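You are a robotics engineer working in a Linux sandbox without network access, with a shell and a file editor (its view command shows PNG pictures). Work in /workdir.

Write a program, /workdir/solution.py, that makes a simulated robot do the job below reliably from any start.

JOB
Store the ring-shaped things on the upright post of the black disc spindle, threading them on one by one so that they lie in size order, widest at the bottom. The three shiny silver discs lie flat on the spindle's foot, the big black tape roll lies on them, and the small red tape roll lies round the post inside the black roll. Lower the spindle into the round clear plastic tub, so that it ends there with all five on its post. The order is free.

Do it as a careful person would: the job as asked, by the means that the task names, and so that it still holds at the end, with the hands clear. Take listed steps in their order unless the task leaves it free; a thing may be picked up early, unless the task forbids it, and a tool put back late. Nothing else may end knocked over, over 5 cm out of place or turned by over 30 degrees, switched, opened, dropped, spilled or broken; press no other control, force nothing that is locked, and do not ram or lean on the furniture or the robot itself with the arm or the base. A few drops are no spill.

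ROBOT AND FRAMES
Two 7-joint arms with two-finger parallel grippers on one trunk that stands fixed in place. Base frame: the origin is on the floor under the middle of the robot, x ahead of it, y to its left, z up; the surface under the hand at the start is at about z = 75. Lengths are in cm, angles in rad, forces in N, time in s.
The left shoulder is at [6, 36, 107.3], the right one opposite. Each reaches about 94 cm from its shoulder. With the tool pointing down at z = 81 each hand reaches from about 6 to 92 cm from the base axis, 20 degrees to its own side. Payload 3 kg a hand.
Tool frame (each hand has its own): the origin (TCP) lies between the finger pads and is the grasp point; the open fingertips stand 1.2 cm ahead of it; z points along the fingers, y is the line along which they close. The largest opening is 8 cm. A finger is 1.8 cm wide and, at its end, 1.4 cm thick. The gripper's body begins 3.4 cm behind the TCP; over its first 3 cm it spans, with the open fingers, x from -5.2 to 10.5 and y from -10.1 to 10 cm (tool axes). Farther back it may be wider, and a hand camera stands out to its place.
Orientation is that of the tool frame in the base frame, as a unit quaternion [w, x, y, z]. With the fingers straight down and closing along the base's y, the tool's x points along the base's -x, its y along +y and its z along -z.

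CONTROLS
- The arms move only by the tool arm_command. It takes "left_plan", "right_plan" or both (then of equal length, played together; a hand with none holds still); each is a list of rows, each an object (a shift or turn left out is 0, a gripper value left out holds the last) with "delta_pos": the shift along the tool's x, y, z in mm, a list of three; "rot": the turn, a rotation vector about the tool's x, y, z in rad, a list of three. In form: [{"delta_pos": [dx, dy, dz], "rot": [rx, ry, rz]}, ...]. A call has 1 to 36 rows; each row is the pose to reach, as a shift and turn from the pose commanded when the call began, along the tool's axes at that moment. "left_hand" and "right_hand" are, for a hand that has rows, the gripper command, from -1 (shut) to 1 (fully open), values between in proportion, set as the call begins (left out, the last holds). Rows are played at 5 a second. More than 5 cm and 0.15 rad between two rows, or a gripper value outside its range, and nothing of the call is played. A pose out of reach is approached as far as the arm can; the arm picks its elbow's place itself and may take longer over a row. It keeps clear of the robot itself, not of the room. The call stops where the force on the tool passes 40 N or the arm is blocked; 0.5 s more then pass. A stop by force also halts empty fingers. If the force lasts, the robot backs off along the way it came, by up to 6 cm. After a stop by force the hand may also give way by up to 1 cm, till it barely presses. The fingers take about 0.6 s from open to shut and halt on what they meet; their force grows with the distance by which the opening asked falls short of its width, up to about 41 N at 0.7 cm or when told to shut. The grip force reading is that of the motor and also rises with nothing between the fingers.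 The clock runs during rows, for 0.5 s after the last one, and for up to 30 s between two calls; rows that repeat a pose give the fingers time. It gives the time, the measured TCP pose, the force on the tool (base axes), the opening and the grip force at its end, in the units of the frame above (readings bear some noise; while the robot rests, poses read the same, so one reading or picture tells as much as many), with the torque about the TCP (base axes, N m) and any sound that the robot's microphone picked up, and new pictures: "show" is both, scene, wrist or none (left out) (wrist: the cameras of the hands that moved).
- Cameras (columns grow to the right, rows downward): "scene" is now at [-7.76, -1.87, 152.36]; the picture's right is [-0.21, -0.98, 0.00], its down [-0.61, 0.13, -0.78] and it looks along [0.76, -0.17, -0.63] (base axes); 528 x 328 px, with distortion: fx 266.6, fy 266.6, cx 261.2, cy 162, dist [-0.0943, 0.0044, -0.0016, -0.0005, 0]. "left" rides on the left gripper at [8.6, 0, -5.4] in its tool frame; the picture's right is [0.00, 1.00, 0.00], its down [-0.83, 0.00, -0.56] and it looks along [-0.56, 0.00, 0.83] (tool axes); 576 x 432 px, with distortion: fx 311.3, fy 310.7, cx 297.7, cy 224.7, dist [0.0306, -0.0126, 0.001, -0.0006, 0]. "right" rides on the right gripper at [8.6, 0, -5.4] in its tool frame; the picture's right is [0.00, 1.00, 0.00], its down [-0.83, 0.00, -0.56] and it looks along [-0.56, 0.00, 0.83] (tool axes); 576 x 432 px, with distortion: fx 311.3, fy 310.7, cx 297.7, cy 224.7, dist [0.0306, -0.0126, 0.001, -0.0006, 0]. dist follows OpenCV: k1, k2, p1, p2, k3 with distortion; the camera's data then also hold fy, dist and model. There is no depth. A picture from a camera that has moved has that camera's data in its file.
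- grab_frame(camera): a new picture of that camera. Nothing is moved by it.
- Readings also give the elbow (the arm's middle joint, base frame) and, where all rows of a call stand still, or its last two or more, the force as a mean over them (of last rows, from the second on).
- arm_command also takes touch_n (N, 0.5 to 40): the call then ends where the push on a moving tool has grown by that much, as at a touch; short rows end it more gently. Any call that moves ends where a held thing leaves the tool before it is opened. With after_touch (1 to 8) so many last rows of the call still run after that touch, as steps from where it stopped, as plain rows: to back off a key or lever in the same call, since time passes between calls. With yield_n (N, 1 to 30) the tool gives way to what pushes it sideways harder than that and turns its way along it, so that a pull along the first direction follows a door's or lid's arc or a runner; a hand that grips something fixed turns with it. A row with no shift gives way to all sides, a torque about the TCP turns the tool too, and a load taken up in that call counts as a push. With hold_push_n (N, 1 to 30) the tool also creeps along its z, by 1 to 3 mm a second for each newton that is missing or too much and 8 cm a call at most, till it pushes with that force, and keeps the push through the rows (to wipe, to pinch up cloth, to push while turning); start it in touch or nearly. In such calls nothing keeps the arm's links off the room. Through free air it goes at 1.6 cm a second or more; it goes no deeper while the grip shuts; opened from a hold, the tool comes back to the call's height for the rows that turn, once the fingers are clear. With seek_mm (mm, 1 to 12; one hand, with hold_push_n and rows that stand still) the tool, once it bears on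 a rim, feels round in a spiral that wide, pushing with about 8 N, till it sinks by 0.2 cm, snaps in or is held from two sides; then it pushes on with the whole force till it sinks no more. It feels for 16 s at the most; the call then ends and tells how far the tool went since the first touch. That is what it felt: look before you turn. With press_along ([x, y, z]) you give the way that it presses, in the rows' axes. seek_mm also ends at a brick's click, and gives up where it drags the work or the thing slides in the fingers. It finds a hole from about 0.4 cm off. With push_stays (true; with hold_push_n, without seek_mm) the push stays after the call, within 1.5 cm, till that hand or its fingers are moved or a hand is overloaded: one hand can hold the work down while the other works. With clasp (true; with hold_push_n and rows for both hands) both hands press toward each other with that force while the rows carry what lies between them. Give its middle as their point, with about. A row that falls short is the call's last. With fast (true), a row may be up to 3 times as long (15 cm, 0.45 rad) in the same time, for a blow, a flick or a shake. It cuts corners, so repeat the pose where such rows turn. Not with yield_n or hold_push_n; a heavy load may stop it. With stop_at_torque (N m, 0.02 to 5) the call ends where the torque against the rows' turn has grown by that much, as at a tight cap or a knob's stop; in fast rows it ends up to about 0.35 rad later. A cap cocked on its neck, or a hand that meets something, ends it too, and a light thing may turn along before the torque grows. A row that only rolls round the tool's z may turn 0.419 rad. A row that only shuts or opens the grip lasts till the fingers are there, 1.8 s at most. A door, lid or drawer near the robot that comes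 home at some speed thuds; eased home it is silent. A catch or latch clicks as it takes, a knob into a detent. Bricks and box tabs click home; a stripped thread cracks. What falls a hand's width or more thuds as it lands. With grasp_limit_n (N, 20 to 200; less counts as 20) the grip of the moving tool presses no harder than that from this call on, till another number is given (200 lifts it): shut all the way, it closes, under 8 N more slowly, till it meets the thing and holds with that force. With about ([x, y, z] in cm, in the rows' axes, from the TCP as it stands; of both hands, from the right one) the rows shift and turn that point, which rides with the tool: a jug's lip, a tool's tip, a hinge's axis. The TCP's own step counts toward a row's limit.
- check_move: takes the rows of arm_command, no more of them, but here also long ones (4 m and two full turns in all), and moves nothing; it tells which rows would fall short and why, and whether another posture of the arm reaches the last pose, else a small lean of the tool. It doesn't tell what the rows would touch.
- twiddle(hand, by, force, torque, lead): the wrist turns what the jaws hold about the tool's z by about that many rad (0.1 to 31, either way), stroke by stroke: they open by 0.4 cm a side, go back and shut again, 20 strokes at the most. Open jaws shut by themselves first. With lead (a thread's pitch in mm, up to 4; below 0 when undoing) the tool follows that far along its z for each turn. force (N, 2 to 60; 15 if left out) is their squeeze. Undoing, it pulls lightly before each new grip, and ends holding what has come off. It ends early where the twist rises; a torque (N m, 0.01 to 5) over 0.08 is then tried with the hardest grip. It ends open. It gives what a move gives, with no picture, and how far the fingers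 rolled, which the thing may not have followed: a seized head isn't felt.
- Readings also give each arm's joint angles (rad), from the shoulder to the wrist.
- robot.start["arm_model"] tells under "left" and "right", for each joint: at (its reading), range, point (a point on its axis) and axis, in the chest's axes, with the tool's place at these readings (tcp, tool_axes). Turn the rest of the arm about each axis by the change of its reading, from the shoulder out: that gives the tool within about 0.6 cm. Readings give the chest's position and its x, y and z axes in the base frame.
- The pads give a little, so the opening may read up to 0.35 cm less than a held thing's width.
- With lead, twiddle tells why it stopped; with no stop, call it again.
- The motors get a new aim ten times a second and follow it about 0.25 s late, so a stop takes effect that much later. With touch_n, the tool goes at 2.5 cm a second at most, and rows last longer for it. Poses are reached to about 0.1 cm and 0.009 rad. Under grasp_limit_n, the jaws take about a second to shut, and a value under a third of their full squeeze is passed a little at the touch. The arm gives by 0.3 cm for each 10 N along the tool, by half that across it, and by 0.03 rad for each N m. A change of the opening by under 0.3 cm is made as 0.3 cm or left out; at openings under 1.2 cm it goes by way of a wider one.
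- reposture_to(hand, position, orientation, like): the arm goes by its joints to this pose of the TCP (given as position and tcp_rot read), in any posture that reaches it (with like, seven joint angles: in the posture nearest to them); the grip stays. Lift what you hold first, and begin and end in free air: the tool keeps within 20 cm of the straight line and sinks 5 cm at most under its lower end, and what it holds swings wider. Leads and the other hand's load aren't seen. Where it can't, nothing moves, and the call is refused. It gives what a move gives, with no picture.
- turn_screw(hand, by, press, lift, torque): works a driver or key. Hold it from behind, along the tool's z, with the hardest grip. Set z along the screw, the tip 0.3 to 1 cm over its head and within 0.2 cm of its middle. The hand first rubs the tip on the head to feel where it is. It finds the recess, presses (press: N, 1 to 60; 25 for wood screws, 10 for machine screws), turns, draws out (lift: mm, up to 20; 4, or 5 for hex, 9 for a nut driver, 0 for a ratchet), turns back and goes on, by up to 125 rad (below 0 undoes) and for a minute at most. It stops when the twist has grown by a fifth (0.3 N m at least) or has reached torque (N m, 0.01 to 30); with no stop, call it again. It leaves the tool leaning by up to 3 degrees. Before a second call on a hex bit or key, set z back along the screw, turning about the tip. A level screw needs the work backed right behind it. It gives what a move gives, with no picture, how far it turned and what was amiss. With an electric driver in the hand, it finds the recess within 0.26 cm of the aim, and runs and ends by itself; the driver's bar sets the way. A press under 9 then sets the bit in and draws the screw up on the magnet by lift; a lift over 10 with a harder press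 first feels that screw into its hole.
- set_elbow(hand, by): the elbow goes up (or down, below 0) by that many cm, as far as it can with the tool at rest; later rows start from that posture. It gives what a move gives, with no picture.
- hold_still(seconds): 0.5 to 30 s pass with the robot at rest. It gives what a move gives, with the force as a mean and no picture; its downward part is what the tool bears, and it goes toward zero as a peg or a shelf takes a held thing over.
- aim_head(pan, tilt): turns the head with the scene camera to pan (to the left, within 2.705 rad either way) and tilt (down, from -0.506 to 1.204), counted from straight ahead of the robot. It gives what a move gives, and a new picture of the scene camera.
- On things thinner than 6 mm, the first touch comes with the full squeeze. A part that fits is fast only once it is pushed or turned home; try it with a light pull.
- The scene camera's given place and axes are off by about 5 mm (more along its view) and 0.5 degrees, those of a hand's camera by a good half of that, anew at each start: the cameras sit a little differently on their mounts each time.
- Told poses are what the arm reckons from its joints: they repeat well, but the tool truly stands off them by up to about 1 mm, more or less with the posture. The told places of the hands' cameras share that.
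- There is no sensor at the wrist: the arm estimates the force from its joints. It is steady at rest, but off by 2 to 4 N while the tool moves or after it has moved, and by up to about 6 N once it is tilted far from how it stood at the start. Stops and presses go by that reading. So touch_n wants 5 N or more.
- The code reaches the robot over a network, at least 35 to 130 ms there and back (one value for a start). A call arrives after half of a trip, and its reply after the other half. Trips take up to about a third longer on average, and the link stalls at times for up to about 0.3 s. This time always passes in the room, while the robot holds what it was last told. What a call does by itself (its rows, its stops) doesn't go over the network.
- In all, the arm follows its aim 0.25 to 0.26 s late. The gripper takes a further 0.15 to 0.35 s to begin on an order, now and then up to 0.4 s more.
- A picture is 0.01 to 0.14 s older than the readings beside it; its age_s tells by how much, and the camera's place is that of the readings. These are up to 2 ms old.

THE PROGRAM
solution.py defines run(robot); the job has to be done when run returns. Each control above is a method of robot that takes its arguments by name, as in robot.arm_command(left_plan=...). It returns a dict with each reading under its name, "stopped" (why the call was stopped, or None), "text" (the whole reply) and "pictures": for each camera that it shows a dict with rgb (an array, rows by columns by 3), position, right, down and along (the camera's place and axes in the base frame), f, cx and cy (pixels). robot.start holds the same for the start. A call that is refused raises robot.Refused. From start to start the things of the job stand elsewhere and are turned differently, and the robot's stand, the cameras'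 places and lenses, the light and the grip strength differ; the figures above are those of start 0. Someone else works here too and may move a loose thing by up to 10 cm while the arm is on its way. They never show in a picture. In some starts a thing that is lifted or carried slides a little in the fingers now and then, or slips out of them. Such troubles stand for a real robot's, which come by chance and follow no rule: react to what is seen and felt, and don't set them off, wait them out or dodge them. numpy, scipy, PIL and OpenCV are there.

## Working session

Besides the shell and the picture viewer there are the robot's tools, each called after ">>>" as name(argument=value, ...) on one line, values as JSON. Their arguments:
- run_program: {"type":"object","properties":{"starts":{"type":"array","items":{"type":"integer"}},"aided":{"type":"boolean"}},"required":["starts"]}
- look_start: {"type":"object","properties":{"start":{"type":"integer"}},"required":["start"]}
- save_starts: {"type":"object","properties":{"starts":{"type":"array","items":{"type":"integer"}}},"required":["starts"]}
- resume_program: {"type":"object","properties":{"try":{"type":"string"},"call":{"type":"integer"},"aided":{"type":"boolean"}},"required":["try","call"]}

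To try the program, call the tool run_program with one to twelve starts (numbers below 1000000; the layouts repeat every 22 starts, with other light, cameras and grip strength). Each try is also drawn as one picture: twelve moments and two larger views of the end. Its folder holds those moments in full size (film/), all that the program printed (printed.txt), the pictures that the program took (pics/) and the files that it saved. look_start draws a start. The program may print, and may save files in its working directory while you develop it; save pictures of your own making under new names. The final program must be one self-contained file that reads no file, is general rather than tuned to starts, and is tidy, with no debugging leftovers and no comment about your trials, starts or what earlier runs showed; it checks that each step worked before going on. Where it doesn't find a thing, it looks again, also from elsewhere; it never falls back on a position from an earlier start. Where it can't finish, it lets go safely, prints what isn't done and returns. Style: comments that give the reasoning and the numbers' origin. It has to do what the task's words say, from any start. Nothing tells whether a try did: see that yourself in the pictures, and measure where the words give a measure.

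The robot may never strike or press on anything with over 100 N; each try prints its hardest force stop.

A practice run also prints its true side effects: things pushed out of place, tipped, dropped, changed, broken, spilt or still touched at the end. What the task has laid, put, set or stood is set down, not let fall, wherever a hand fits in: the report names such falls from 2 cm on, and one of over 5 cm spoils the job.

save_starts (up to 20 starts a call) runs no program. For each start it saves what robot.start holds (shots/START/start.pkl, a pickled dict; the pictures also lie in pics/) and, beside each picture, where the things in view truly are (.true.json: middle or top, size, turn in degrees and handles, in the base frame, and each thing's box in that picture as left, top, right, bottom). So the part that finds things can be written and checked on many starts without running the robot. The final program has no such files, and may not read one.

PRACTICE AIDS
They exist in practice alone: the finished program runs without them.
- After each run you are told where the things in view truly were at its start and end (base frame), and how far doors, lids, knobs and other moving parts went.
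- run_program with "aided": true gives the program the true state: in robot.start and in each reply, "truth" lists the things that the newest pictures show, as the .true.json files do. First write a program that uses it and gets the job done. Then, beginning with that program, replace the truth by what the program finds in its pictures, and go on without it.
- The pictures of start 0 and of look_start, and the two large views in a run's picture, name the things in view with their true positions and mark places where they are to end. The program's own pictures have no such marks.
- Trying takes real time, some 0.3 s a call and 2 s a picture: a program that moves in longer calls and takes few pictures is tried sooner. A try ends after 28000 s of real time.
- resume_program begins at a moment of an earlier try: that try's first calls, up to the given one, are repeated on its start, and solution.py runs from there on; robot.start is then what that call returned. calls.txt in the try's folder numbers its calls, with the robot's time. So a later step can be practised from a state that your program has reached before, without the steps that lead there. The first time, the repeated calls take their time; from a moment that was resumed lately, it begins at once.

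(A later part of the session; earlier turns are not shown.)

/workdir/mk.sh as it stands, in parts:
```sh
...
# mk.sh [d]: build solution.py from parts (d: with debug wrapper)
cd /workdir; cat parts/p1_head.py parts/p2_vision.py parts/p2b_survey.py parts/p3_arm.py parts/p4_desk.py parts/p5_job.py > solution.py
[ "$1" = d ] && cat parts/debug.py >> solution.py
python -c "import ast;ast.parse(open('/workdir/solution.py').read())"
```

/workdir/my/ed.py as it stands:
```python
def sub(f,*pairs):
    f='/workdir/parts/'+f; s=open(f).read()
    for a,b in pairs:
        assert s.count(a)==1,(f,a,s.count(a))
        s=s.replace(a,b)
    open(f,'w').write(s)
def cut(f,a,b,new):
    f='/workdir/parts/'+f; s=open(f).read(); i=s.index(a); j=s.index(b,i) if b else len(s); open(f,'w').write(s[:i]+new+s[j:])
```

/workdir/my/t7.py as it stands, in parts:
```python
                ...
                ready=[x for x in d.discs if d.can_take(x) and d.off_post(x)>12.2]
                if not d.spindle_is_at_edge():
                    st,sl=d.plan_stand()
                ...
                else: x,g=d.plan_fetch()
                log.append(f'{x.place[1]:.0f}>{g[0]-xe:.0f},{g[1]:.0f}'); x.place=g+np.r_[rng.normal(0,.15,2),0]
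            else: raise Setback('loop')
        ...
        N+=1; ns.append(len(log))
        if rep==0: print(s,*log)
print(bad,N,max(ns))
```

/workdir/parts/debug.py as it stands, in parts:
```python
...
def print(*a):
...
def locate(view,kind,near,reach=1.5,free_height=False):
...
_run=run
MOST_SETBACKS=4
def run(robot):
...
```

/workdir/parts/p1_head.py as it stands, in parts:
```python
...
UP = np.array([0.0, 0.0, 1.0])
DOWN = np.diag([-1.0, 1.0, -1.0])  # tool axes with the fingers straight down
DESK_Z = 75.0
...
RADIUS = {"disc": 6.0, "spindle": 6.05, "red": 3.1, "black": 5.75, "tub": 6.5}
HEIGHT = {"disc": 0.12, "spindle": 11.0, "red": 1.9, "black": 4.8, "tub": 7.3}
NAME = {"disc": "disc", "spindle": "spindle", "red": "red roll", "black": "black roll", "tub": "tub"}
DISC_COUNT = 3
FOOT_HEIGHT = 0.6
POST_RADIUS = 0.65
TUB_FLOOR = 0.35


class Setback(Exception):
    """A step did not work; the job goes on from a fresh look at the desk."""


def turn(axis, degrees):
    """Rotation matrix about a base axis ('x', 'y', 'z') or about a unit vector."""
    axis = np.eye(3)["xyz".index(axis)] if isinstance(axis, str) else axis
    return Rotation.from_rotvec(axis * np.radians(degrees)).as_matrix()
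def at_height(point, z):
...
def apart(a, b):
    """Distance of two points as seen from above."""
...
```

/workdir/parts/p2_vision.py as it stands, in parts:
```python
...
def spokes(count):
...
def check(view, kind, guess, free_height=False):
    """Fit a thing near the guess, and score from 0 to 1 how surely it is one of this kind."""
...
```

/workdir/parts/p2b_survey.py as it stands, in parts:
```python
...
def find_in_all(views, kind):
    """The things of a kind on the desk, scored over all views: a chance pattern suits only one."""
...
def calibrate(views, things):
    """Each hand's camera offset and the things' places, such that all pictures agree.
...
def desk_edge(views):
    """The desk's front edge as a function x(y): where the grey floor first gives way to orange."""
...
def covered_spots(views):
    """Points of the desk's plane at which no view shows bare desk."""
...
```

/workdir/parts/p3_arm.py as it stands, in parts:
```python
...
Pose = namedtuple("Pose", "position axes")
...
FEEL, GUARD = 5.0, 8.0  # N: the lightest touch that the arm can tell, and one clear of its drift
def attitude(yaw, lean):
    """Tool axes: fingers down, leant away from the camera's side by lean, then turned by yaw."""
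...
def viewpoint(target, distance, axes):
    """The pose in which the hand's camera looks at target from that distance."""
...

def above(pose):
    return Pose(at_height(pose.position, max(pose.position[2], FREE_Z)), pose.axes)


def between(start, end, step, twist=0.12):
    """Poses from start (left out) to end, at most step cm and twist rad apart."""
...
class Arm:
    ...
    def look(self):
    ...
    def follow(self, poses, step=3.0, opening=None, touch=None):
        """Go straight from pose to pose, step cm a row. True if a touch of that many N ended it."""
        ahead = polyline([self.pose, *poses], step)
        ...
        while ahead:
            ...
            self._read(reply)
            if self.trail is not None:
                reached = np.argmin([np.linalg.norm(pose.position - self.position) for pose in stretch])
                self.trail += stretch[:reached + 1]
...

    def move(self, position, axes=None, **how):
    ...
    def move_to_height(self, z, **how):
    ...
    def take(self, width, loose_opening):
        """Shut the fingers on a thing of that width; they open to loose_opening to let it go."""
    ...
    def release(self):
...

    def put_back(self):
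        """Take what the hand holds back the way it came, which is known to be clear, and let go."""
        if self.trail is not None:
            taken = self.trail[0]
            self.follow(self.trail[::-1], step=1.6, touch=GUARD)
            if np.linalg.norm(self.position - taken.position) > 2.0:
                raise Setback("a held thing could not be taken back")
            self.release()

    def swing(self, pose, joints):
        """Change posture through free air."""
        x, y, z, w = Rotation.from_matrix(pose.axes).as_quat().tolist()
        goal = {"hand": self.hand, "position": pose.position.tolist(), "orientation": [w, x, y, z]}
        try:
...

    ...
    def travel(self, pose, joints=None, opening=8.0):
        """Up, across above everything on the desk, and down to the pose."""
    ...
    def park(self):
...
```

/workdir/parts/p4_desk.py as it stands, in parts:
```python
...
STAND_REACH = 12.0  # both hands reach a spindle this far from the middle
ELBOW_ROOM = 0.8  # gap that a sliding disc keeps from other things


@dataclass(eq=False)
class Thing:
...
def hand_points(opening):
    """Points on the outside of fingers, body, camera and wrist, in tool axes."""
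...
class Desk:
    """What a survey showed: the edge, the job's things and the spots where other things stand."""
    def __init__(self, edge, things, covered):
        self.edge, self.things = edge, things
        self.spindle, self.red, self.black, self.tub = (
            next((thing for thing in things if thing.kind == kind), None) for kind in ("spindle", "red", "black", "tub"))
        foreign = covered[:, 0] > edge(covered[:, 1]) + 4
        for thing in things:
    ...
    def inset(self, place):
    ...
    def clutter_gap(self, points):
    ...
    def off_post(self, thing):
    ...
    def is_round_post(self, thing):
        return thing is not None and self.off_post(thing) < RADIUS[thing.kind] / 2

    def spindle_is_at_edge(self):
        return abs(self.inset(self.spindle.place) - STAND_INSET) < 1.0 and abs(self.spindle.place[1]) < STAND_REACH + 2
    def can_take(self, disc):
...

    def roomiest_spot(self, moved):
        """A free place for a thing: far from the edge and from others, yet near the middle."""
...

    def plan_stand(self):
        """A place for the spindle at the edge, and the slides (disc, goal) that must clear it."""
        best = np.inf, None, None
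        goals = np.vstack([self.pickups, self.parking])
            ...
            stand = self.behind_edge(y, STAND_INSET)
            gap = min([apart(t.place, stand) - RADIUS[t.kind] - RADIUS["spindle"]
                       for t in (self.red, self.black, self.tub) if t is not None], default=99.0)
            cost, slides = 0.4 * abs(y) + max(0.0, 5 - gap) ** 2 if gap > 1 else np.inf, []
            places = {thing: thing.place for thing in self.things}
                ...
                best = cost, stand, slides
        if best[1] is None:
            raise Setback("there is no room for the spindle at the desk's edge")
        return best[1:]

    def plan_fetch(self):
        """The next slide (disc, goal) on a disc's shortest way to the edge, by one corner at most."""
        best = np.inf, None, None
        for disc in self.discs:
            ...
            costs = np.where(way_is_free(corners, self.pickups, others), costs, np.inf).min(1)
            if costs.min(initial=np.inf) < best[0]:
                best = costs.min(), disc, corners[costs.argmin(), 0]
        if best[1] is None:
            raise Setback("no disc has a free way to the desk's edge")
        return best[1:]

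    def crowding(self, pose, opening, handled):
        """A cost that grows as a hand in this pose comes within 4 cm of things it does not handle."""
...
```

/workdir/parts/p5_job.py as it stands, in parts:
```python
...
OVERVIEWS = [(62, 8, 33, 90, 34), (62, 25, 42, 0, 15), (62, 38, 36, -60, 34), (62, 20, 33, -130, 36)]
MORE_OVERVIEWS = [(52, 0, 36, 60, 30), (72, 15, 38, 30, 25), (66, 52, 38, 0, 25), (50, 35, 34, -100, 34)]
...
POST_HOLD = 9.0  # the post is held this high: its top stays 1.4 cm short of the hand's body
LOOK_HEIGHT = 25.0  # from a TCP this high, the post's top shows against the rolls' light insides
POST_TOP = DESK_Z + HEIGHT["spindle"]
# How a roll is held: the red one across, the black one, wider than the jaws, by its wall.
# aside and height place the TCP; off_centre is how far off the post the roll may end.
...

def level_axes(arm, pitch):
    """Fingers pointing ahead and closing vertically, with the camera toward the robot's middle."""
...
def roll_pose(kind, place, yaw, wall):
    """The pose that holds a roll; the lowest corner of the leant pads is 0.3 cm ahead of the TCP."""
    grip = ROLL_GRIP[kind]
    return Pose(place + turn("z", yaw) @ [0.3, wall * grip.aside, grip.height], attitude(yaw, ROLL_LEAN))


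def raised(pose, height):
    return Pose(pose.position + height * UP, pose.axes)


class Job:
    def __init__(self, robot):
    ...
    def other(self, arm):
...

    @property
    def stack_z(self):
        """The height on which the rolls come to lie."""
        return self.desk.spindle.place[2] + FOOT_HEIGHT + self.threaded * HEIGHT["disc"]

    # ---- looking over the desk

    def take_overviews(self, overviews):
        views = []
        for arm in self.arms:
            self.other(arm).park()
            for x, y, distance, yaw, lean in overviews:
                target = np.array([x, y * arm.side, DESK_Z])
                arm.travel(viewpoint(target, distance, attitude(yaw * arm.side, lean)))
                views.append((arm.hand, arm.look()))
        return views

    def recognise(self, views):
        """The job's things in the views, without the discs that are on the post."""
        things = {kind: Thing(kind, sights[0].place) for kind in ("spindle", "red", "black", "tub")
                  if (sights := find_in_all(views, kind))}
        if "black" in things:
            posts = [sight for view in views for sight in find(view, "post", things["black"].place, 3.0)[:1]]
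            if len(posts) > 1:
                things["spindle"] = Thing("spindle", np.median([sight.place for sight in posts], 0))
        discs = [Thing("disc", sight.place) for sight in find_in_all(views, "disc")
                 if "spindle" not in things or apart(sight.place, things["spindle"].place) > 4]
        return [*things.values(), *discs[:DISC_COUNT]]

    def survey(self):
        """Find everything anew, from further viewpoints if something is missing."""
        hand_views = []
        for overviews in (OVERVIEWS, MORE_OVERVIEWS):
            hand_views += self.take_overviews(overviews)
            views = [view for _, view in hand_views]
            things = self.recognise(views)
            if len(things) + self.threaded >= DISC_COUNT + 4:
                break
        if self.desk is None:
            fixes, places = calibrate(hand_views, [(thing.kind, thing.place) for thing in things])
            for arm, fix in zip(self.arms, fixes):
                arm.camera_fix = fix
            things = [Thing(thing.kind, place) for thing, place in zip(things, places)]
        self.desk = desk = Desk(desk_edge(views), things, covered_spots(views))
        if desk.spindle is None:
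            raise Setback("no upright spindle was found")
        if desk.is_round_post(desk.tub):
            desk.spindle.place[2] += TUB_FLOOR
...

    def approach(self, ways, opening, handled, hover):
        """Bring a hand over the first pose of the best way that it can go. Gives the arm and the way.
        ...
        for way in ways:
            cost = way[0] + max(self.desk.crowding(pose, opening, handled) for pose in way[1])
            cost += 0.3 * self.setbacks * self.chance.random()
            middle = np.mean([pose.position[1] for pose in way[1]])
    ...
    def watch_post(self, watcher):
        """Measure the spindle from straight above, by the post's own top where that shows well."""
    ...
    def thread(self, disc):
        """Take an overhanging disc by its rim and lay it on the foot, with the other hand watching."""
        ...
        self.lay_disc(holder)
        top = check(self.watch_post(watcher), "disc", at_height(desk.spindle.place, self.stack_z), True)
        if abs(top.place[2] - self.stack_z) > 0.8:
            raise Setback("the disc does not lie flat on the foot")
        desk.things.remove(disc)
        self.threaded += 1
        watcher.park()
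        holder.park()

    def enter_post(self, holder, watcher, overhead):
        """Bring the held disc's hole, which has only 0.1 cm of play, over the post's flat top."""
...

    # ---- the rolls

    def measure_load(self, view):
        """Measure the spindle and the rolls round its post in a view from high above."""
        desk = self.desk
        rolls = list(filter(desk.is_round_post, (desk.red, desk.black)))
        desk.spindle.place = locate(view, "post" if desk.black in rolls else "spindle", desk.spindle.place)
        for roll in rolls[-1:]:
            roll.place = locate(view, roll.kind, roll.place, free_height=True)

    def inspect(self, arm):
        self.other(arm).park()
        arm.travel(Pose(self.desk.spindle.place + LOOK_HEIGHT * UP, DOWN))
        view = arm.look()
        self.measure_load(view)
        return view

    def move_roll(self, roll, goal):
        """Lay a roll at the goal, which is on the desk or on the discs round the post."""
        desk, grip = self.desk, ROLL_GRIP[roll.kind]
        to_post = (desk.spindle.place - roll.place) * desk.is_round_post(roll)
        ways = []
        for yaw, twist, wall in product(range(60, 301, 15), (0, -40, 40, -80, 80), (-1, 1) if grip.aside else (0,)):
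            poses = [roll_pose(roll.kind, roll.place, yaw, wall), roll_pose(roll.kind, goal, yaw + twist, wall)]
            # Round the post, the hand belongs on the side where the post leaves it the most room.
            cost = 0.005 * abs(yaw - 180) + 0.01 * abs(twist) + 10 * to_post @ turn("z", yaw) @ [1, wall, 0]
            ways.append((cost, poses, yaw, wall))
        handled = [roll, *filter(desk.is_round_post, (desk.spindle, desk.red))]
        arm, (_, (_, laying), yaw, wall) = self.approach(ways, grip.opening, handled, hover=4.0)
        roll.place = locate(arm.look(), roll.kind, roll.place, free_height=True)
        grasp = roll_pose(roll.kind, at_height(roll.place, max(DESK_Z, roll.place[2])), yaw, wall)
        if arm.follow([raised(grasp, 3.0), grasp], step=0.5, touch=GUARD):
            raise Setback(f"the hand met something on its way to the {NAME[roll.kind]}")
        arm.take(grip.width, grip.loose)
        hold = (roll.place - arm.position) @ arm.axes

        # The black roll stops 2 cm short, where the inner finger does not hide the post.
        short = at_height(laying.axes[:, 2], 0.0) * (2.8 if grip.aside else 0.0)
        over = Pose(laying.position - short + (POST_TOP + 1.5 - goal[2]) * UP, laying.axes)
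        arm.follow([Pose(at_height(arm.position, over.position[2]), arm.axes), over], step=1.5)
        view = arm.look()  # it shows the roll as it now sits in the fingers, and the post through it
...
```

```bash
cd /workdir && python - <<'EOF'
exec(open('my/ed.py').read())
# ---------------- arm
sub('p3_arm.py',
('''            if self.trail is not None:
                reached =''','''            if "left the tool" in (reply["stopped"] or ""):
                self.trail = None
            if self.trail is not None:
                reached ='''),
('''def above(pose):''','''def raised(pose, height):
    return Pose(pose.position + height * UP, pose.axes)


def above(pose):'''))
cut('p3_arm.py','    def put_back(self):','    def swing(','''    def put_back(self):
        """Take what the hand holds back the way it came, which is known to be clear, and let go.

        A thing that has slid in the fingers stands before the way is at its end.
        """
        if self.trail is not None:
            way_back, self.trail = self.trail[::-1], None
            try:
                self.follow(way_back, step=1.6, touch=1.5 * GUARD)
            finally:
                self.release()

''')
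# ---------------- desk
cut('p4_desk.py','        self.spindle, self.red','        foreign =','''        by_kind = {thing.kind: thing for thing in things}
        self.spindle, self.red, self.black, self.tub = (by_kind[kind] for kind in SINGLE_KINDS)
''')
sub('p4_desk.py',('thing is not None and self.off_post','self.off_post'),
('''            gap = min([apart(t.place, stand) - RADIUS[t.kind] - RADIUS["spindle"]
                       for t in (self.red, self.black, self.tub) if t is not None], default=99.0)
''','''            gap = min(apart(thing.place, stand) - RADIUS[thing.kind] - RADIUS["spindle"]
                      for thing in (self.red, self.black, self.tub))
'''),
('''"""A place for the spindle at the edge, and the slides (disc, goal) that must clear it."""
        best = np.inf, None, None''','''"""A place for the spindle at the edge (or None), and the slides (disc, goal) that must clear it."""
        best = np.inf, None, []'''),
('''        if best[1] is None:
            raise Setback("there is no room for the spindle at the desk's edge")
''',''),
('''by one corner at most."""
        best = np.inf, None, None''','''by one corner at most, or None."""
        least, slide = np.inf, None'''),
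('''            if costs.min(initial=np.inf) < best[0]:
                best = costs.min(), disc, corners[costs.argmin(), 0]
        if best[1] is None:
            raise Setback("no disc has a free way to the desk's edge")
        return best[1:]
''','''            if costs.min(initial=np.inf) < least:
                least, slide = costs.min(), (disc, corners[costs.argmin(), 0])
        return slide
'''),
('''    def spindle_is_at_edge''','''    @property
    def load(self):
        """The spindle and the rolls that are round its post, from the bottom up."""
        return list(filter(self.is_round_post, (self.spindle, self.red, self.black)))

    def spindle_is_at_edge'''))
cut('p4_desk.py','    def roomiest_spot','    def plan_stand','''    def spot_aside(self, moved):
        """A place out of the way for a roll, with room for the fingers round it."""
        def merit(spot):
            gaps = [apart(spot, thing.place) - RADIUS[thing.kind] for thing in self.things if thing is not moved]
            return min(self.inset(spot), *gaps, 10.0) + 0.05 * abs(spot[1]) - 0.02 * apart(spot, moved.place)

        return max(self.parking, key=merit).copy()

''')
cut('p4_desk.py','    def crowding(',None,'''    def obstacles(self, handled):
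        """All but the handled things as upright cylinders (place, radius, z of the top)."""
        for thing in self.things:
            shapes = [(RADIUS[thing.kind], HEIGHT[thing.kind])]
            if thing is self.spindle:
                shapes = [(POST_RADIUS, HEIGHT["spindle"]), (RADIUS["spindle"], STACK_HEIGHT)]
            if thing not in handled:
                yield from ((thing.place, radius, thing.place[2] + height) for radius, height in shapes)

    def crowding(self, pose, opening, handled):
        """A cost that grows as a hand in this pose comes within 4 cm of things it does not handle."""
        points = pose.position + hand_points(opening) @ pose.axes.T
        cost = max(0.0, 4 - self.clutter_gap(points[points[:, 2] < DESK_Z + CLUTTER_HEIGHT])) ** 2
        for place, radius, top in self.obstacles([*handled, *self.discs]):
            beside = np.linalg.norm(points[:, :2] - place[:2], axis=1) - radius
            gap = np.maximum(beside, points[:, 2] - top).min(initial=4.0)
            cost += (4 - gap) ** 2 + 50 * (gap < 0.8)
        return cost

    def plan_carry(self, start, end, carried, clearance):
        """Poses that take held things from start to above end, with that much room under them.

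        They stay low where the desk is free, so that a thing that slips out does not fall far.
        """
        bottom = carried[0].place + RADIUS[carried[0].kind] * np.vstack([spokes(18), spokes(9) / 2, np.zeros(3)])
        points = np.vstack([hand_points(8.0), (bottom - start.position) @ start.axes])
        poses, heights = [start, *between(start, end, 1.4)], []
        for pose in poses:
            places = pose.position + points @ pose.axes.T
            over_clutter = np.linalg.norm(places[:, None, :2] - self.clutter, axis=2).min(1, initial=99.0) < 1.5
            ground = DESK_Z + CLUTTER_HEIGHT * over_clutter
            for place, radius, top in self.obstacles(carried):
                over = np.linalg.norm(places[:, :2] - place[:2], axis=1) < radius + 1.5
                ground = np.maximum(ground, top * over)
            heights.append(pose.position[2] + (ground + clearance - places[:, 2]).max())
        # Each pose is as high as its neighbours need, so that the slopes between them are clear too.
        return [Pose(at_height(pose.position, max(heights[max(0, n - 1):n + 2])), pose.axes)
                for n, pose in enumerate(poses)]
''')
sub('p4_desk.py',('''other things

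''','''other things
CLUTTER_HEIGHT = 9.0  # what is not part of the job is taken to be as tall as the carton beside it

'''))
sub('p1_head.py',('''NAME = {"disc": "disc", "spindle": "spindle", "red": "red roll", "black": "black roll", "tub": "tub"}
DISC_COUNT = 3
FOOT_HEIGHT = 0.6
''','''NAME = {"disc": "disc", "spindle": "spindle", "red": "red roll", "black": "black roll", "tub": "tub"}
SINGLE_KINDS = ("spindle", "red", "black", "tub")
DISC_COUNT = 3
FOOT_HEIGHT = 0.6
STACK_HEIGHT = FOOT_HEIGHT + DISC_COUNT * HEIGHT["disc"]
'''))
# ---------------- job
cut('p5_job.py','def raised(','class Job','')
cut('p5_job.py','    def take_overviews','    def approach','''    def take_overviews(self, overviews):
        """Pictures by both hands; after a setback the viewpoints vary, in case something was hidden."""
        views = []
        for arm in self.arms:
            self.other(arm).park()
            for x, y, distance, yaw, lean in overviews:
                target = at_height([x, y * arm.side] + self.chance.uniform(-3, 3, 2) * (self.setbacks > 1), DESK_Z)
                arm.travel(viewpoint(target, distance, attitude(yaw * arm.side, lean)))
                views.append((arm.hand, arm.look()))
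        return views

    def recognise(self, views):
        """The job's things in the views, without the discs that are on the post."""
        things = {kind: Thing(kind, sights[0].place) for kind in SINGLE_KINDS if (sights := find_in_all(views, kind))}
        if "black" in things and self.threaded == DISC_COUNT:
            for kind in ("spindle", "red"):  # the black roll may hide them; inspect() finds out
                things.setdefault(kind, Thing(kind, things["black"].place.copy()))
        discs = [Thing("disc", sight.place) for sight in find_in_all(views, "disc")
                 if "spindle" not in things or apart(sight.place, things["spindle"].place) > 4]
        return [*things.values(), *discs[:DISC_COUNT - self.threaded]]

    def survey(self):
        """Find everything anew, from further viewpoints if something is missing."""
        hand_views = []
        for overviews in (OVERVIEWS, MORE_OVERVIEWS):
            hand_views += self.take_overviews(overviews)
            views = [view for _, view in hand_views]
            things = self.recognise(views)
            if len(things) + self.threaded == DISC_COUNT + len(SINGLE_KINDS):
                break
        needed = {*SINGLE_KINDS, *["disc"] * (DISC_COUNT - self.threaded)}  # one disc may cover another
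        for kind in needed - {thing.kind for thing in things}:
            raise Setback(f"no {NAME[kind]} was found on the desk", weight=5)
        if self.desk is None:
            fixes, places = calibrate(hand_views, [(thing.kind, thing.place) for thing in things])
            for arm, fix in zip(self.arms, fixes):
                arm.camera_fix = fix
            things = [Thing(thing.kind, place) for thing, place in zip(things, places)]
        self.desk = desk = Desk(desk_edge(views), things, covered_spots(views))
        if desk.is_round_post(desk.tub):
            desk.spindle.place[2] += TUB_FLOOR
        for roll in desk.load[1:]:
            roll.place[2] = self.stack_z
        if desk.load[1:]:
            self.inspect(self.nearer_arm(desk.spindle))

    def measure_load(self, view):
        """Measure the spindle and the rolls round its post in a view from high above."""
        desk = self.desk
        spindle, *rolls = desk.load
        for roll in rolls:
            roll.place = locate(view, roll.kind, roll.place, free_height=True)
        spindle.place = locate(view, "shaded post" if desk.black in rolls else "spindle", spindle.place)

    def inspect(self, arm):
        self.other(arm).park()
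        arm.travel(Pose(self.desk.spindle.place + LOOK_HEIGHT * UP, DOWN))
        self.measure_load(arm.look())

''')
sub('p5_job.py',('''    @property
    def stack_z''','''    def nearer_arm(self, thing):
        return self.arms[0 if thing.place[1] > 0 else 1]

    @property
    def stack_z'''),
('max(self.desk.crowding(pose, opening, handled) for pose in way[1])','sum(self.desk.crowding(pose, opening, handled) for pose in way[1])'),
('0.3 * self.setbacks *','0.3 * min(self.setbacks, 5) *'),
('''        top = check(self.watch_post(watcher), "disc", at_height(desk.spindle.place, self.stack_z), True)
        if abs(top.place[2] - self.stack_z) > 0.8:
            raise Setback("the disc does not lie flat on the foot")
        desk.things.remove(disc)
        self.threaded += 1
''','''        desk.things.remove(disc)
        self.threaded += 1
        top = check(self.watch_post(watcher), "disc", at_height(desk.spindle.place, self.stack_z), True)
        if abs(top.place[2] - self.stack_z) > 0.9:
            raise Setback("the disc does not lie flat on the foot")
'''))
cut('p5_job.py','    # ---- the rolls',None,'''    # ---- the rolls

    def move_roll(self, roll, goal):
        """Lay a roll at the goal, which is on the desk or on the discs round the post."""
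        desk, grip = self.desk, ROLL_GRIP[roll.kind]
        ways = [(0.005 * abs(yaw - 180) + 0.01 * abs(twist),
                 [roll_pose(roll.kind, roll.place, yaw, wall), roll_pose(roll.kind, goal, yaw + twist, wall)], yaw, wall)
                for yaw, twist, wall in product(range(60, 301, 15), (0, -40, 40, -80, 80), grip.walls)]
        arm, (_, (_, laying), yaw, wall) = self.approach(ways, grip.opening, [roll], hover=4.0)
        roll.place = locate(arm.look(), roll.kind, roll.place, free_height=True)
        grasp = roll_pose(roll.kind, at_height(roll.place, max(DESK_Z, roll.place[2])), yaw, wall)
        if arm.follow([raised(grasp, 3.0), grasp], step=0.5, touch=GUARD):
            raise Setback(f"the hand met something on its way to the {NAME[roll.kind]}")
        arm.take(grip.width, grip.loose)
        hold = (roll.place - arm.position) @ arm.axes

        short = Pose(laying.position - grip.short * at_height(laying.axes[:, 2], 0.0), laying.axes)
        arm.follow(desk.plan_carry(arm.pose, short, [roll], ROLL_SLACK), step=1.5)
        view = arm.look()  # it shows the roll as it now sits in the fingers, and the post through it
        held = locate(view, roll.kind, arm.position + arm.axes @ hold, free_height=True)
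        if apart(goal, desk.spindle.place) < 1:
            desk.spindle.place = locate(view, "post", desk.spindle.place, reach=1.0)
            goal = at_height(desk.spindle.place, goal[2])
        laying = Pose(arm.position + goal - held, arm.axes)
        arm.move(at_height(laying.position, arm.position[2]), step=1.0)
        self.set_down(arm, laying, ROLL_SLACK)
        roll.place = goal
        arm.follow([raised(arm.pose, 12.0)], step=1.0)
        self.inspect(arm)

    @staticmethod
    def set_down(arm, pose, slack):
        """Lower a held thing till it stands, and let go unless that is more than slack above the pose."""
        if not arm.follow([raised(pose, 0.5)], step=0.5, touch=GUARD):
            arm.follow([raised(pose, -0.6)], step=0.2, touch=FEEL + 1)
        if arm.position[2] > pose.position[2] + slack:
            raise Setback("a thing that was being set down met something too early")
        arm.release()

    # ---- the spindle

    def take_spindle(self, goal):
        """Grip the post from above, with a hand that also reaches the goal."""
        desk = self.desk
        ways = [(0.005 * abs(yaw), [Pose(end + POST_HOLD * UP, attitude(yaw, 0)) for end in (desk.spindle.place, goal)])
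                for yaw in range(-90, 91, 15)]
        hover = LOOK_HEIGHT - POST_HOLD if desk.load[1:] else 5.0
        arm, _ = self.approach(ways, 4.0, [*desk.load, desk.tub], hover)
        self.measure_load(arm.look())
        grasp = Pose(desk.spindle.place + POST_HOLD * UP, arm.axes)
        if arm.follow([raised(grasp, 4.0), grasp], step=0.5, touch=GUARD):
            raise Setback("the hand met something on its way to the post")
        arm.take(2 * POST_RADIUS, 4.0)
        return arm

    def move_spindle(self, stand):
        desk, arm = self.desk, self.take_spindle(stand)
        standing = Pose(stand + POST_HOLD * UP, arm.axes)
        arm.follow(desk.plan_carry(arm.pose, standing, desk.load, POST_SLACK), step=1.5)
        self.set_down(arm, standing, POST_SLACK)
        arm.follow([raised(standing, 5.0)], step=1.5)
        desk.spindle.place = locate(arm.look(), "spindle", stand)

    def lower_into_tub(self):
        desk, viewer = self.desk, self.nearer_arm(self.desk.tub)
        self.other(viewer).park()
        viewer.travel(viewpoint(desk.tub.place, 30.0, attitude(0, 25)))
        desk.tub.place = locate(viewer.look(), "tub", desk.tub.place)

        floor = desk.tub.place + TUB_FLOOR * UP
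        arm = self.take_spindle(floor)
        standing = Pose(floor + POST_HOLD * UP, arm.axes)
        seated = locate(arm.look(), "black", desk.black.place, free_height=True) - arm.position
        arm.follow(desk.plan_carry(arm.pose, standing, desk.load, POST_SLACK), step=1.5)
        self.set_down(arm, Pose(at_height(self.enter_tub(arm, seated), standing.position[2]), standing.axes), POST_SLACK)
        arm.move_to_height(floor[2] + LOOK_HEIGHT, step=1.5)
        view = arm.look()
        desk.tub.place = locate(view, "tub", desk.tub.place)
        shift = desk.tub.place + TUB_FLOOR * UP - desk.spindle.place
        for thing in desk.load:
            thing.place = thing.place + shift
        self.measure_load(view)

    def enter_tub(self, arm, seated):
        """Bring the foot inside the rim; it has under 0.2 cm of play, so it enters tilted, low edge first.

        seated is where the black roll was from the TCP before the lift. Gives the TCP's position.
        """
        over, across = arm.pose, arm.axes[:, 1]
        rim = self.desk.tub.place + HEIGHT["tub"] * UP
        for _ in range(3):
            slid = (arm.position + seated - locate(arm.look(), "black", arm.position + seated, free_height=True))[2]
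            hold = POST_HOLD + slid * (slid > 0.2)  # less is within the error of the measurement
            poses = []
            for aside, height, tilt in TUB_ENTRY:
                axes = turn(np.cross(UP, across), tilt) @ over.axes
                poses.append(Pose(rim + aside * across + height * UP - hold * axes[:, 2], axes))
            arm.follow(poses[:1], step=1.0)
            if not arm.follow(poses[1:], step=0.2, touch=FEEL + 1):
                return poses[-1].position
            arm.follow([over], step=1.0)
        raise Setback("the spindle met the tub's rim")

    # ---- the order of the steps

    def lies_well(self, roll):
        """Whether a roll lies flat on the discs, and near enough to the post for what goes round it."""
        desk = self.desk
        enclosed = desk.is_round_post(desk.tub if roll is desk.black else desk.black)
        centred = desk.is_round_post(roll) if enclosed else desk.off_post(roll) < ROLL_GRIP[roll.kind].off_centre
        return centred and roll.place[2] < self.stack_z + 0.6

    def left_to_do(self):
        desk = self.desk
        if desk is None:
            return ["nothing was moved"]
        tasks = [f"the {NAME[roll.kind]} is not in its place" for roll in (desk.red, desk.black)
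                 if not self.lies_well(roll)]
        if self.threaded < DISC_COUNT:
            tasks.insert(0, f"{DISC_COUNT - self.threaded} of the discs are not on the post")
        return tasks if desk.is_round_post(desk.tub) else [*tasks, "the spindle is not in the tub"]

    def advance_discs(self):
        desk = self.desk
        if desk.spindle_is_at_edge():
            ready = [disc for disc in desk.discs if desk.can_take(disc) and desk.off_post(disc) > 12.2]
            if ready:
                return self.thread(min(ready, key=desk.off_post))
            if slide := desk.plan_fetch():
                return self.slide(*slide)
        stand, slides = desk.plan_stand()
        if slides:
            return self.slide(*slides[0])
        if stand is not None and apart(stand, desk.spindle.place) > 0.9:
            return self.move_spindle(stand)
        roll = min((desk.red, desk.black), key=lambda roll: abs(roll.place[1]))  # the discs need more room
        return self.move_roll(roll, desk.spot_aside(roll))

    def step(self):
        """Do what the state of the desk calls for next."""
        desk = self.desk
        amiss = [roll for roll in (desk.red, desk.black) if not self.lies_well(roll)]
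        if desk.discs:
            self.advance_discs()
        elif self.threaded < DISC_COUNT:
            self.survey()
        elif amiss and desk.black in desk.load:  # it comes off again, as it may rest on the red one
            self.move_roll(desk.black, desk.spot_aside(desk.black))
        elif amiss:
            self.move_roll(amiss[0], at_height(desk.spindle.place, self.stack_z))
        else:
            self.lower_into_tub()

    def withdraw(self):
        """Put back whatever is held and take both hands clear; a watching hand leaves first."""
        for arm in sorted(self.arms, key=lambda arm: len(arm.way_out)):
            for action in (arm.put_back, arm.park):
                try:
                    action()
                except (Setback, arm.robot.Refused) as trouble:
                    print(f"While the {arm.hand} hand withdrew: {trouble}")

    def work(self):
        self.survey()
        for _ in range(MOST_STEPS):
            if self.desk.is_round_post(self.desk.tub):
                return
            self.step()
        raise Setback("the steps go round in a circle", weight=10)


def run(robot):
    job = Job(robot)
    while job.setbacks <= MOST_SETBACKS:
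        try:
            job.work()
            break
        except (Setback, robot.Refused) as trouble:
            print(f"Setback: {trouble}")
            job.setbacks += getattr(trouble, "weight", 1)
        finally:
            job.withdraw()
    tasks = job.left_to_do()
    print("Not done: " + "; ".join(tasks) if tasks else "Done: the spindle is in the tub with all five on its post")
''')
sub('p1_head.py',('''from a fresh look at the desk."""
''','''from a fresh look at the desk."""

    def __init__(self, message, weight=1):
        super().__init__(message)
        self.weight = weight  # what is unlikely to mend counts as several setbacks
'''))
cut('p5_job.py','# How a roll is held','def level_axes','''# How far a thing can slide down in the fingers before it is out of them; it is carried that much above things.
ROLL_SLACK, POST_SLACK = 2.2, 3.3
# How a roll is held: the red one across, the black one, wider than the jaws, by one of its walls.
RollGrip = namedtuple("RollGrip", [
    "walls", "height",  # the TCP's possible places beside the roll's middle, and above its underside
    "width", "opening", "loose",  # the fingers' opening in the hold, before it and after it
    "short",  # the roll halts about this far before the post, so that the inner finger does not hide that
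    "off_centre"])  # how far off the post it may lie: the play in what goes round it, less the error of seeing
ROLL_GRIP = {"red": RollGrip((0.0,), 1.7, 6.2, 8.0, 8.0, 0.0, 0.45),
             "black": RollGrip((-4.8, 4.8), 4.3, 2.1, 4.0, 3.2, 2.8, 0.4)}
# The foot's way into the tub: aside from the tub's middle, above its rim, and tilt. The low edge dips in well
# inside the rim and goes on to the wall, which centres the tub from up to 0.45 cm off; then the high edge follows.
TUB_ENTRY = [(-1.3, 1.5, 6), (-1.3, 0.25, 6), (0.0, 0.2, 6), (0.45, 0.1, 6), (0.55, -1.2, 6), (0.4, -1.6, 0)]
MOST_STEPS, MOST_SETBACKS = 25, 20  # without a setback the job takes about 11 steps


''')
sub('p5_job.py',('''    grip = ROLL_GRIP[kind]
    return Pose(place + turn("z", yaw) @ [0.3, wall * grip.aside, grip.height], attitude''','''    return Pose(place + turn("z", yaw) @ [0.3, wall, ROLL_GRIP[kind].height], attitude'''))
sub('debug.py',('MOST_SETBACKS=4','MOST_SETBACKS=8'))
s=open('my/t7.py').read()
a=s.index('                if not d.spindle_is_at_edge():'); b=s.index("                log.append(f'{x.place[1]")
s=s[:a]+'''                e=d.spindle_is_at_edge()
                if e and ready: x=min(ready,key=d.off_post); th.remove(x); log.append('T'); continue
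                f=d.plan_fetch() if e else None
                if f is None:
                    st,sl=d.plan_stand()
                    if sl: f=sl[0]
                    elif st is not None and apart(st,d.spindle.place)>.9: d.spindle.place=st; log.append(f'S{st[1]:.0f}'); continue
                    else:
                        r=min((d.red,d.black),key=lambda r:abs(r.place[1])); f=r,d.spot_aside(r); log.append('ROLL')
                x,g=f
'''+s[b:]
s=s.replace("if rep==0: print(s,*log)","if 'ROLL' in log or sum(str(l)[0]=='S' for l in log)>1: print(s,*log[:14])")
open('my/t7.py','w').write(s)
EOF
./mk.sh d; (python my/t7.py > my/t7.out 2>&1 &)
```

```text
(no output)
```

>>> run_program(starts=[2,7], aided=true)

```text
start 2: the program ran to its end; ended at 364 s after 190 calls; force stops 0; side effects: none; picture: runs/021_start2/film.png
truly, at the start (base frame, cm): blank disc middle [59.0, 25.7, 75.1], turned 155.0 degrees; disc spindle middle [72.5, 5.0, 80.5], turned -90.0 degrees; blank disc middle [59.5, 4.0, 75.1], turned -90.0 degrees; blank disc middle [57.5, -9.5, 75.1], turned 87.0 degrees; duct tape middle [71.0, -20.4, 77.4], turned -74.0 degrees; insulating tape middle [78.3, 43.1, 75.9], turned 168.0 degrees; clear disc tub middle [59.2, -37.7, 78.6], turned 162.0 degrees; clock reset key middle [81.5, -15.0, 76.7], slid to -0.0 (shut 0.0, open 0.2); clock plus one minute key middle [81.5, -12.6, 76.7], slid to -0.0 (shut 0.0, open 0.2); kitchen scale tare button middle [81.9, -37.5, 76.9], slid to -0.0 (shut 0.0, open 0.2); clock lever middle [85.8, -12.0, 80.0], turned to 3.5 degrees (shut -4.0, open 4.0); clock start and pause key middle [81.5, -10.2, 76.7], slid to -0.0 (shut 0.0, open 0.2); spare white queen middle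 [82.2, 10.5, 76.5], turned -90.0 degrees; wooden piece tray middle [83.2, 13.5, 75.7], turned -86.0 degrees; chess clock middle [84.5, -12.0, 77.3], turned -90.0 degrees
truly, at the end (base frame, cm): blank disc middle [59.3, -37.1, 76.3], turned 155.0 degrees; disc spindle middle [59.3, -37.2, 80.9], turned -90.0 degrees; blank disc middle [59.3, -37.1, 76.0], turned -91.0 degrees; duct tape middle [59.3, -37.2, 78.7], turned -75.0 degrees; insulating tape middle [59.4, -37.1, 77.3], turned 168.0 degrees; clear disc tub middle [59.2, -37.2, 78.6], turned 163.0 degrees
truly, parts that move: clock reset key slides from 0 (shut) to 2 (open) mm: -0 at the start, -0 to -0 on the way, -0 at the end; clock plus one minute key slides from 0 (shut) to 2 (open) mm: -0 at the start, -0 to -0 on the way, -0 at the end; kitchen scale tare button slides from 0 (shut) to 2 (open) mm: -0 at the start, -0 to -0 on the way, -0 at the end; clock lever turns from -4 (shut) to 4 (open) degrees: 3.5 at the start, 3.5 to 3.5 on the way, 3.5 at the end; clock start and pause key slides from 0 (shut) to 2 (open) mm: -0 at the start, -0 to -0 on the way, -0 at the end; far chessboard half turns from 180 (shut) to 0 (open) degrees: -0 at the start, -0 to -0 on the way, -0 at the end; carton lid turns from 0 (shut) to 150 (open) degrees: -0 at the start, -0 to -0 on the way, -0 at the end; tester clear key slides from 0 (shut) to 2 (open) mm: -0 at the start, -0 to -0 on the way, -0 at the end
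#190 Done: the spindle is in the tub with all five on its post

start 7: the program ran to its end; ended at 391 s after 200 calls; force stops 0; side effects: none; picture: runs/021_start7/film.png
truly, at the start (base frame, cm): blank disc middle [58.2, 11.5, 75.1], turned 91.0 degrees; disc spindle middle [72.5, 0.0, 80.5], turned -90.0 degrees; blank disc middle [58.7, -1.8, 75.1], turned -95.0 degrees; blank disc middle [59.5, -17.0, 75.1], turned -90.0 degrees; duct tape middle [72.5, -17.0, 77.4], turned -90.0 degrees; insulating tape middle [66.3, 36.1, 75.9], turned -9.0 degrees; clear disc tub middle [68.7, -41.1, 78.6], turned -26.0 degrees
truly, at the end (base frame, cm): disc spindle middle [68.9, -40.6, 80.9], turned -90.0 degrees; blank disc middle [68.9, -40.6, 76.3], turned -90.0 degrees; duct tape middle [68.9, -40.5, 78.7], turned -91.0 degrees; insulating tape middle [69.0, -40.5, 77.3], turned -8.0 degrees; clear disc tub middle [68.8, -40.6, 78.6], turned -27.0 degrees
truly, parts that move: clock reset key slides from 0 (shut) to 2 (open) mm: -0 at the start, -0 to -0 on the way, -0 at the end; clock lever turns from -4 (shut) to 4 (open) degrees: 3.5 at the start, 3.5 to 3.5 on the way, 3.5 at the end; kitchen scale tare button slides from 0 (shut) to 2 (open) mm: -0 at the start, -0 to -0 on the way, -0 at the end; tester ping key slides from 0 (shut) to 2 (open) mm: -0 at the start, -0 to -0 on the way, -0 at the end; clock start and pause key slides from 0 (shut) to 2 (open) mm: -0 at the start, -0 to -0 on the way, -0 at the end; clock plus one minute key slides from 0 (shut) to 2 (open) mm: -0 at the start, -0 to -0 on the way, -0 at the end; far chessboard half turns from 180 (shut) to 0 (open) degrees: -0 at the start, -0 to -0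 on the way, -0 at the end; carton lid turns from 0 (shut) to 150 (open) degrees: -0 at the start, -0 to -0 on the way, -0 at the end
#200 Done: the spindle is in the tub with all five on its post
```

```bash
cd /workdir; cat my/t7.out | cut -c1-260; awk '/STEP.*move_roll/{f=1} f' runs/021_start2/log.txt | cut -c1-150 | grep -v " rep "; grep -A30 "STEP.*tub" runs/021_start7/log.txt | grep see
```

```text
0 30>3,23 ('MV', 'black') ROLL -13>20,-44 9>3,10 -7>3,-17 S-3 T T T
0 30>3,23 9>3,10 -7>3,-17 ('MV', 'black') ROLL -5>20,-44 S-3 T T T
BAD 1 loop [('MV', 'spindle'), 'ROLL', '-7>20,-44', '29>3,23', '9>3,10', '-7>16,-14', 'S-3', 'T'] [('spindle', 6, 0), ('disc', 16, -14), ('black', 20, -44), ('red', 22, 52), ('tub', 8, -26)]
1 ('MV', 'spindle') ROLL -7>20,-44 29>3,23 9>3,10 -7>16,-14 S-3 T T S0 ROLL -44>20,-44 ROLL -44>20,-44
2 26>3,23 4>3,10 ('MV', 'tub') ROLL -20>18,-44 -10>12,-16 S-3 T T S0 -16>3,-15 T
5 11>3,14 ('MV', 'black') ROLL -13>12,-44 -3>3,-13 S0 T T 30>3,23 T
6 -7>3,-12 11>3,15 S2 ('MV', 'spindle') S2 T T 30>3,23 T
8 20>3,20 4>3,7 -15>3,-20 ('MV', 'black') 20>4,26 7>3,-2 S11 T T S5 26>3,23 T
9 22>3,22 ROLL -13>20,-44 ('MV', 'red') 4>3,8 -12>3,-19 S-5 T T T
9 22>3,22 ROLL -13>20,-44 4>3,8 ('MV', 'black') -12>3,-19 S-5 T T T
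9 22>3,22 ('MV', 'disc') ROLL -13>20,-44 17>3,17 4>3,4 -12>20,-12 S-9 T T -12>20,0 0>3,7 T
15 9>3,17 -7>3,-10 S3 ('MV', 'spindle') S3 T T 32>3,23 T
16 24>3,23 ('MV', 'black') ROLL -18>20,-24 4>3,10 -10>3,-17 S-3 T T T
19 4>3,10 22>3,23 -12>3,-17 ('MV', 'black') ROLL -7>20,-44 S-3 T T T
1 264 54
STEP #136 move_roll ('red', array([78.37, 43.18, 75.  ])) [59.49 -4.08 75.96] cpu 26
    #138 arm l p[78.07, 43.38, 80.73] F[1.2, -3.3, -0.4] w7.96   
  see #139 pic170 red [78.31 43.08 75.  ] moved 0.11 score 1.00 true [78.3, 43.1] z75.0 tilt 0 err 0.02
    #140 arm l p[78.01, 43.23, 76.67] F[2.2, -2.2, 1.0] w7.96   
    #141 arm l p[78.02, 43.22, 76.7] F[2.8, -1.0, 0.3] w6.0   
    #142 arm l p[66.98, 15.17, 78.85] F[2.9, -0.2, -0.2] w6.0   
    #143 arm l p[59.28, -3.9, 89.97] F[2.6, -2.3, -0.7] w6.0   
  see #144 pic176 red [59.53 -4.05 88.21] moved 0.05 score 1.00 true [59.5, -4.1] z88.2 tilt 0 err 0.06
  see #144 pic176 post [59.53 -4.15 75.  ] moved 0.07 score 0.97 true [59.5, -4.2] z75.0 tilt 0 err 0.06
    #145 arm l p[59.24, -4.04, 89.92] F[3.6, -2.5, -1.9] w6.0   
    #146 arm l p[59.35, -3.97, 78.28] F[2.5, 0.0, -0.1] w6.0   
    #147 arm l p[59.25, -4.05, 77.64] F[2.9, -0.7, 0.5] w6.0 TOUCH  
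    #148 arm l p[59.26, -3.96, 77.65] F[4.0, -2.1, -0.7] w8.0   
    #149 arm l p[59.35, -4.02, 89.61] F[2.8, -2.5, 0.2] w8.0   
    #150 arm l p[59.3, -4.13, 98.03] F[4.3, -2.8, -1.2] w8.0   
  see #153 pic186 red [59.52 -3.93 75.87] moved 0.21 score 0.90 true [59.5, -4.1] z75.9 tilt 0 err 0.17
  see #153 pic186 spindle [59.57 -4.01 75.  ] moved 0.14 score 0.78 true [59.5, -4.2] z75.0 tilt 0 err 0.20
STEP #153 move_roll ('black', array([ 70.96, -20.32,  75.  ])) [59.57 -4.01 75.96] cpu 28
    #156 arm r p[71.9, -15.6, 83.35] F[2.5, 1.8, -2.4] w3.98   
  see #157 pic191 black [ 70.93 -20.32  75.07] moved 0.03 score 1.00 true [71.0, -20.4] z75.0 tilt 0 err 0.11
    #158 arm r p[71.92, -15.66, 79.27] F[2.0, 1.6, -1.8] w3.98   
    #159 arm r p[71.93, -15.65, 79.31] F[0.0, 1.7, -1.4] w2.12   
    #160 arm r p[58.6, 1.27, 92.55] F[1.1, 0.1, -4.4] w2.12   
  see #161 pic196 black [57.58 -3.34 88.32] moved 0.06 score 1.00 true [57.6, -3.3] z88.2 tilt 0 err 0.05
  see #161 pic196 post [59.45 -4.11 75.  ] moved 0.15 score 0.97 true [59.5, -4.2] z75.0 tilt 0 err 0.11
    #162 arm r p[60.52, 0.47, 92.45] F[-0.9, 0.0, -3.2] w2.12   
    #163 arm r p[60.44, 0.53, 80.78] F[2.0, -0.4, -3.8] w2.12   
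    #164 arm r p[60.44, 0.5, 80.22] F[0.2, 0.5, -2.6] w2.12 TOUCH  
    #165 arm r p[60.45, 0.5, 80.23] F[0.8, -0.6, -3.9] w3.22   
    #166 arm r p[60.33, 0.51, 92.22] F[0.4, 0.9, -2.0] w3.22   
    #167 arm r p[60.36, 0.49, 97.93] F[2.0, -0.2, -1.7] w3.22   
    #169 arm r p[59.52, -4.16, 99.9] F[0.1, 0.0, -0.8] w7.96   
  see #170 pic206 red [59.47 -3.93 75.97] moved 0.05 score 0.81 true [59.5, -4.1] z75.9 tilt 0 err 0.17
  see #170 pic206 black [59.4  -3.97 75.96] moved 0.14 score 0.94 true [59.5, -4.1] z75.9 tilt 0 err 0.16
  see #170 pic206 shaded post [59.31 -4.   75.  ] moved 0.18 score 0.71 
STEP #170 lower_into_tub cpu 30
    #172 arm r p[59.8, -37.58, 96.06] F[1.1, -0.2, -2.0] w7.96   
  see #173 pic210 tub [ 59.2 -37.6  75. ] moved 0.10 score 0.92 true [59.2, -37.7] z75.0 tilt 0 err 0.10
    #174 arm r p[59.82, -37.71, 98.03] F[1.0, 0.3, -1.9] w7.96   
    #176 arm r p[59.29, -4.0, 100.07] F[1.2, 0.0, -1.9] w3.96   
  see #177 pic215 red [59.42 -3.93 75.99] moved 0.05 score 0.83 true [59.5, -4.1] z75.9 tilt 0 err 0.19
  see #177 pic215 black [59.38 -3.97 75.95] moved 0.02 score 0.94 true [59.5, -4.1] z75.9 tilt 0 err 0.18
  see #177 pic215 shaded post [59.31 -3.99 75.  ] moved 0.01 score 0.82 
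    #178 arm r p[59.35, -3.97, 83.98] F[1.4, 0.4, 0.5] w3.96   
    #179 arm r p[59.35, -3.97, 83.98] F[-0.1, 1.5, 0.2] w1.28   
  see #180 pic219 black [59.4  -3.92 75.99] moved 0.05 score 0.87 true [59.5, -4.0] z75.9 tilt 0 err 0.13
    #181 arm r p[59.09, -37.62, 94.39] F[0.8, 0.8, -5.5] w1.28   
  see #182 pic222 black [ 59.13 -37.59  86.38] moved 0.02 score 0.85 true [59.2, -37.7] z86.3 tilt 0 err 0.13
    #183 arm r p[59.27, -37.89, 92.78] F[2.3, 0.1, -3.1] w1.28   
    #184 arm r p[59.18, -37.27, 89.71] F[0.5, 2.7, -4.6] w1.28   
    #185 arm r p[59.25, -37.25, 84.86] F[3.1, 0.1, -4.0] w1.28   
    #186 arm r p[59.21, -37.13, 84.4] F[1.1, 1.1, -3.9] w1.28 TOUCH  
    #187 arm r p[59.21, -37.13, 84.41] F[0.8, 1.6, -1.4] w3.98   
    #188 arm r p[59.17, -37.18, 100.3] F[2.8, 0.8, -2.4] w3.98   
  see #189 pic230 tub [ 59.16 -37.04  75.  ] moved 0.56 score 0.81 true [59.2, -37.2] z75.0 tilt 0 err 0.16
  see #189 pic230 red [ 59.27 -37.02  76.41] moved 0.04 score 0.83 true [59.4, -37.1] z76.3 tilt 0 err 0.16
  see #189 pic230 black [ 59.24 -37.06  76.33] moved 0.05 score 0.96 true [59.3, -37.2] z76.3 tilt 0 err 0.15
  see #189 pic230 shaded post [ 59.16 -37.04  75.35] moved 0.01 score 0.81 
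Done: the spindle is in the tub with all five on its post
  see #182 pic222 tub [ 68.68 -41.05  75.  ] moved 0.07 score 0.93 true [68.7, -41.1] z75.0 tilt 0 err 0.06
  see #186 pic227 red [59.39  9.06 75.91] moved 0.04 score 0.82 true [59.4, 9.0] z75.9 tilt 0 err 0.06
  see #186 pic227 black [59.36  9.1  75.88] moved 0.08 score 0.95 true [59.4, 9.0] z75.9 tilt 0 err 0.11
  see #186 pic227 shaded post [59.18  9.   75.  ] moved 0.11 score 0.86 
  see #189 pic231 black [59.34  9.13 75.95] moved 0.04 score 0.87 true [59.4, 9.0] z75.9 tilt 0 err 0.14
  see #192 pic235 black [ 68.94 -40.83  86.4 ] moved 0.02 score 0.84 true [68.9, -40.9] z86.4 tilt 0 err 0.08
  see #199 pic243 tub [ 68.84 -40.56  75.  ] moved 0.52 score 0.83 true [68.8, -40.6] z75.0 tilt 0 err 0.06
  see #199 pic243 red [ 68.96 -40.47  76.32] moved 0.10 score 0.81 true [69.0, -40.5] z76.3 tilt 0 err 0.05
  see #199 pic243 black [ 68.93 -40.42  76.28] moved 0.09 score 0.95 true [68.9, -40.5] z76.3 tilt 0 err 0.08
  see #199 pic243 shaded post [ 68.77 -40.53  75.35] moved 0.08 score 0.84 
```

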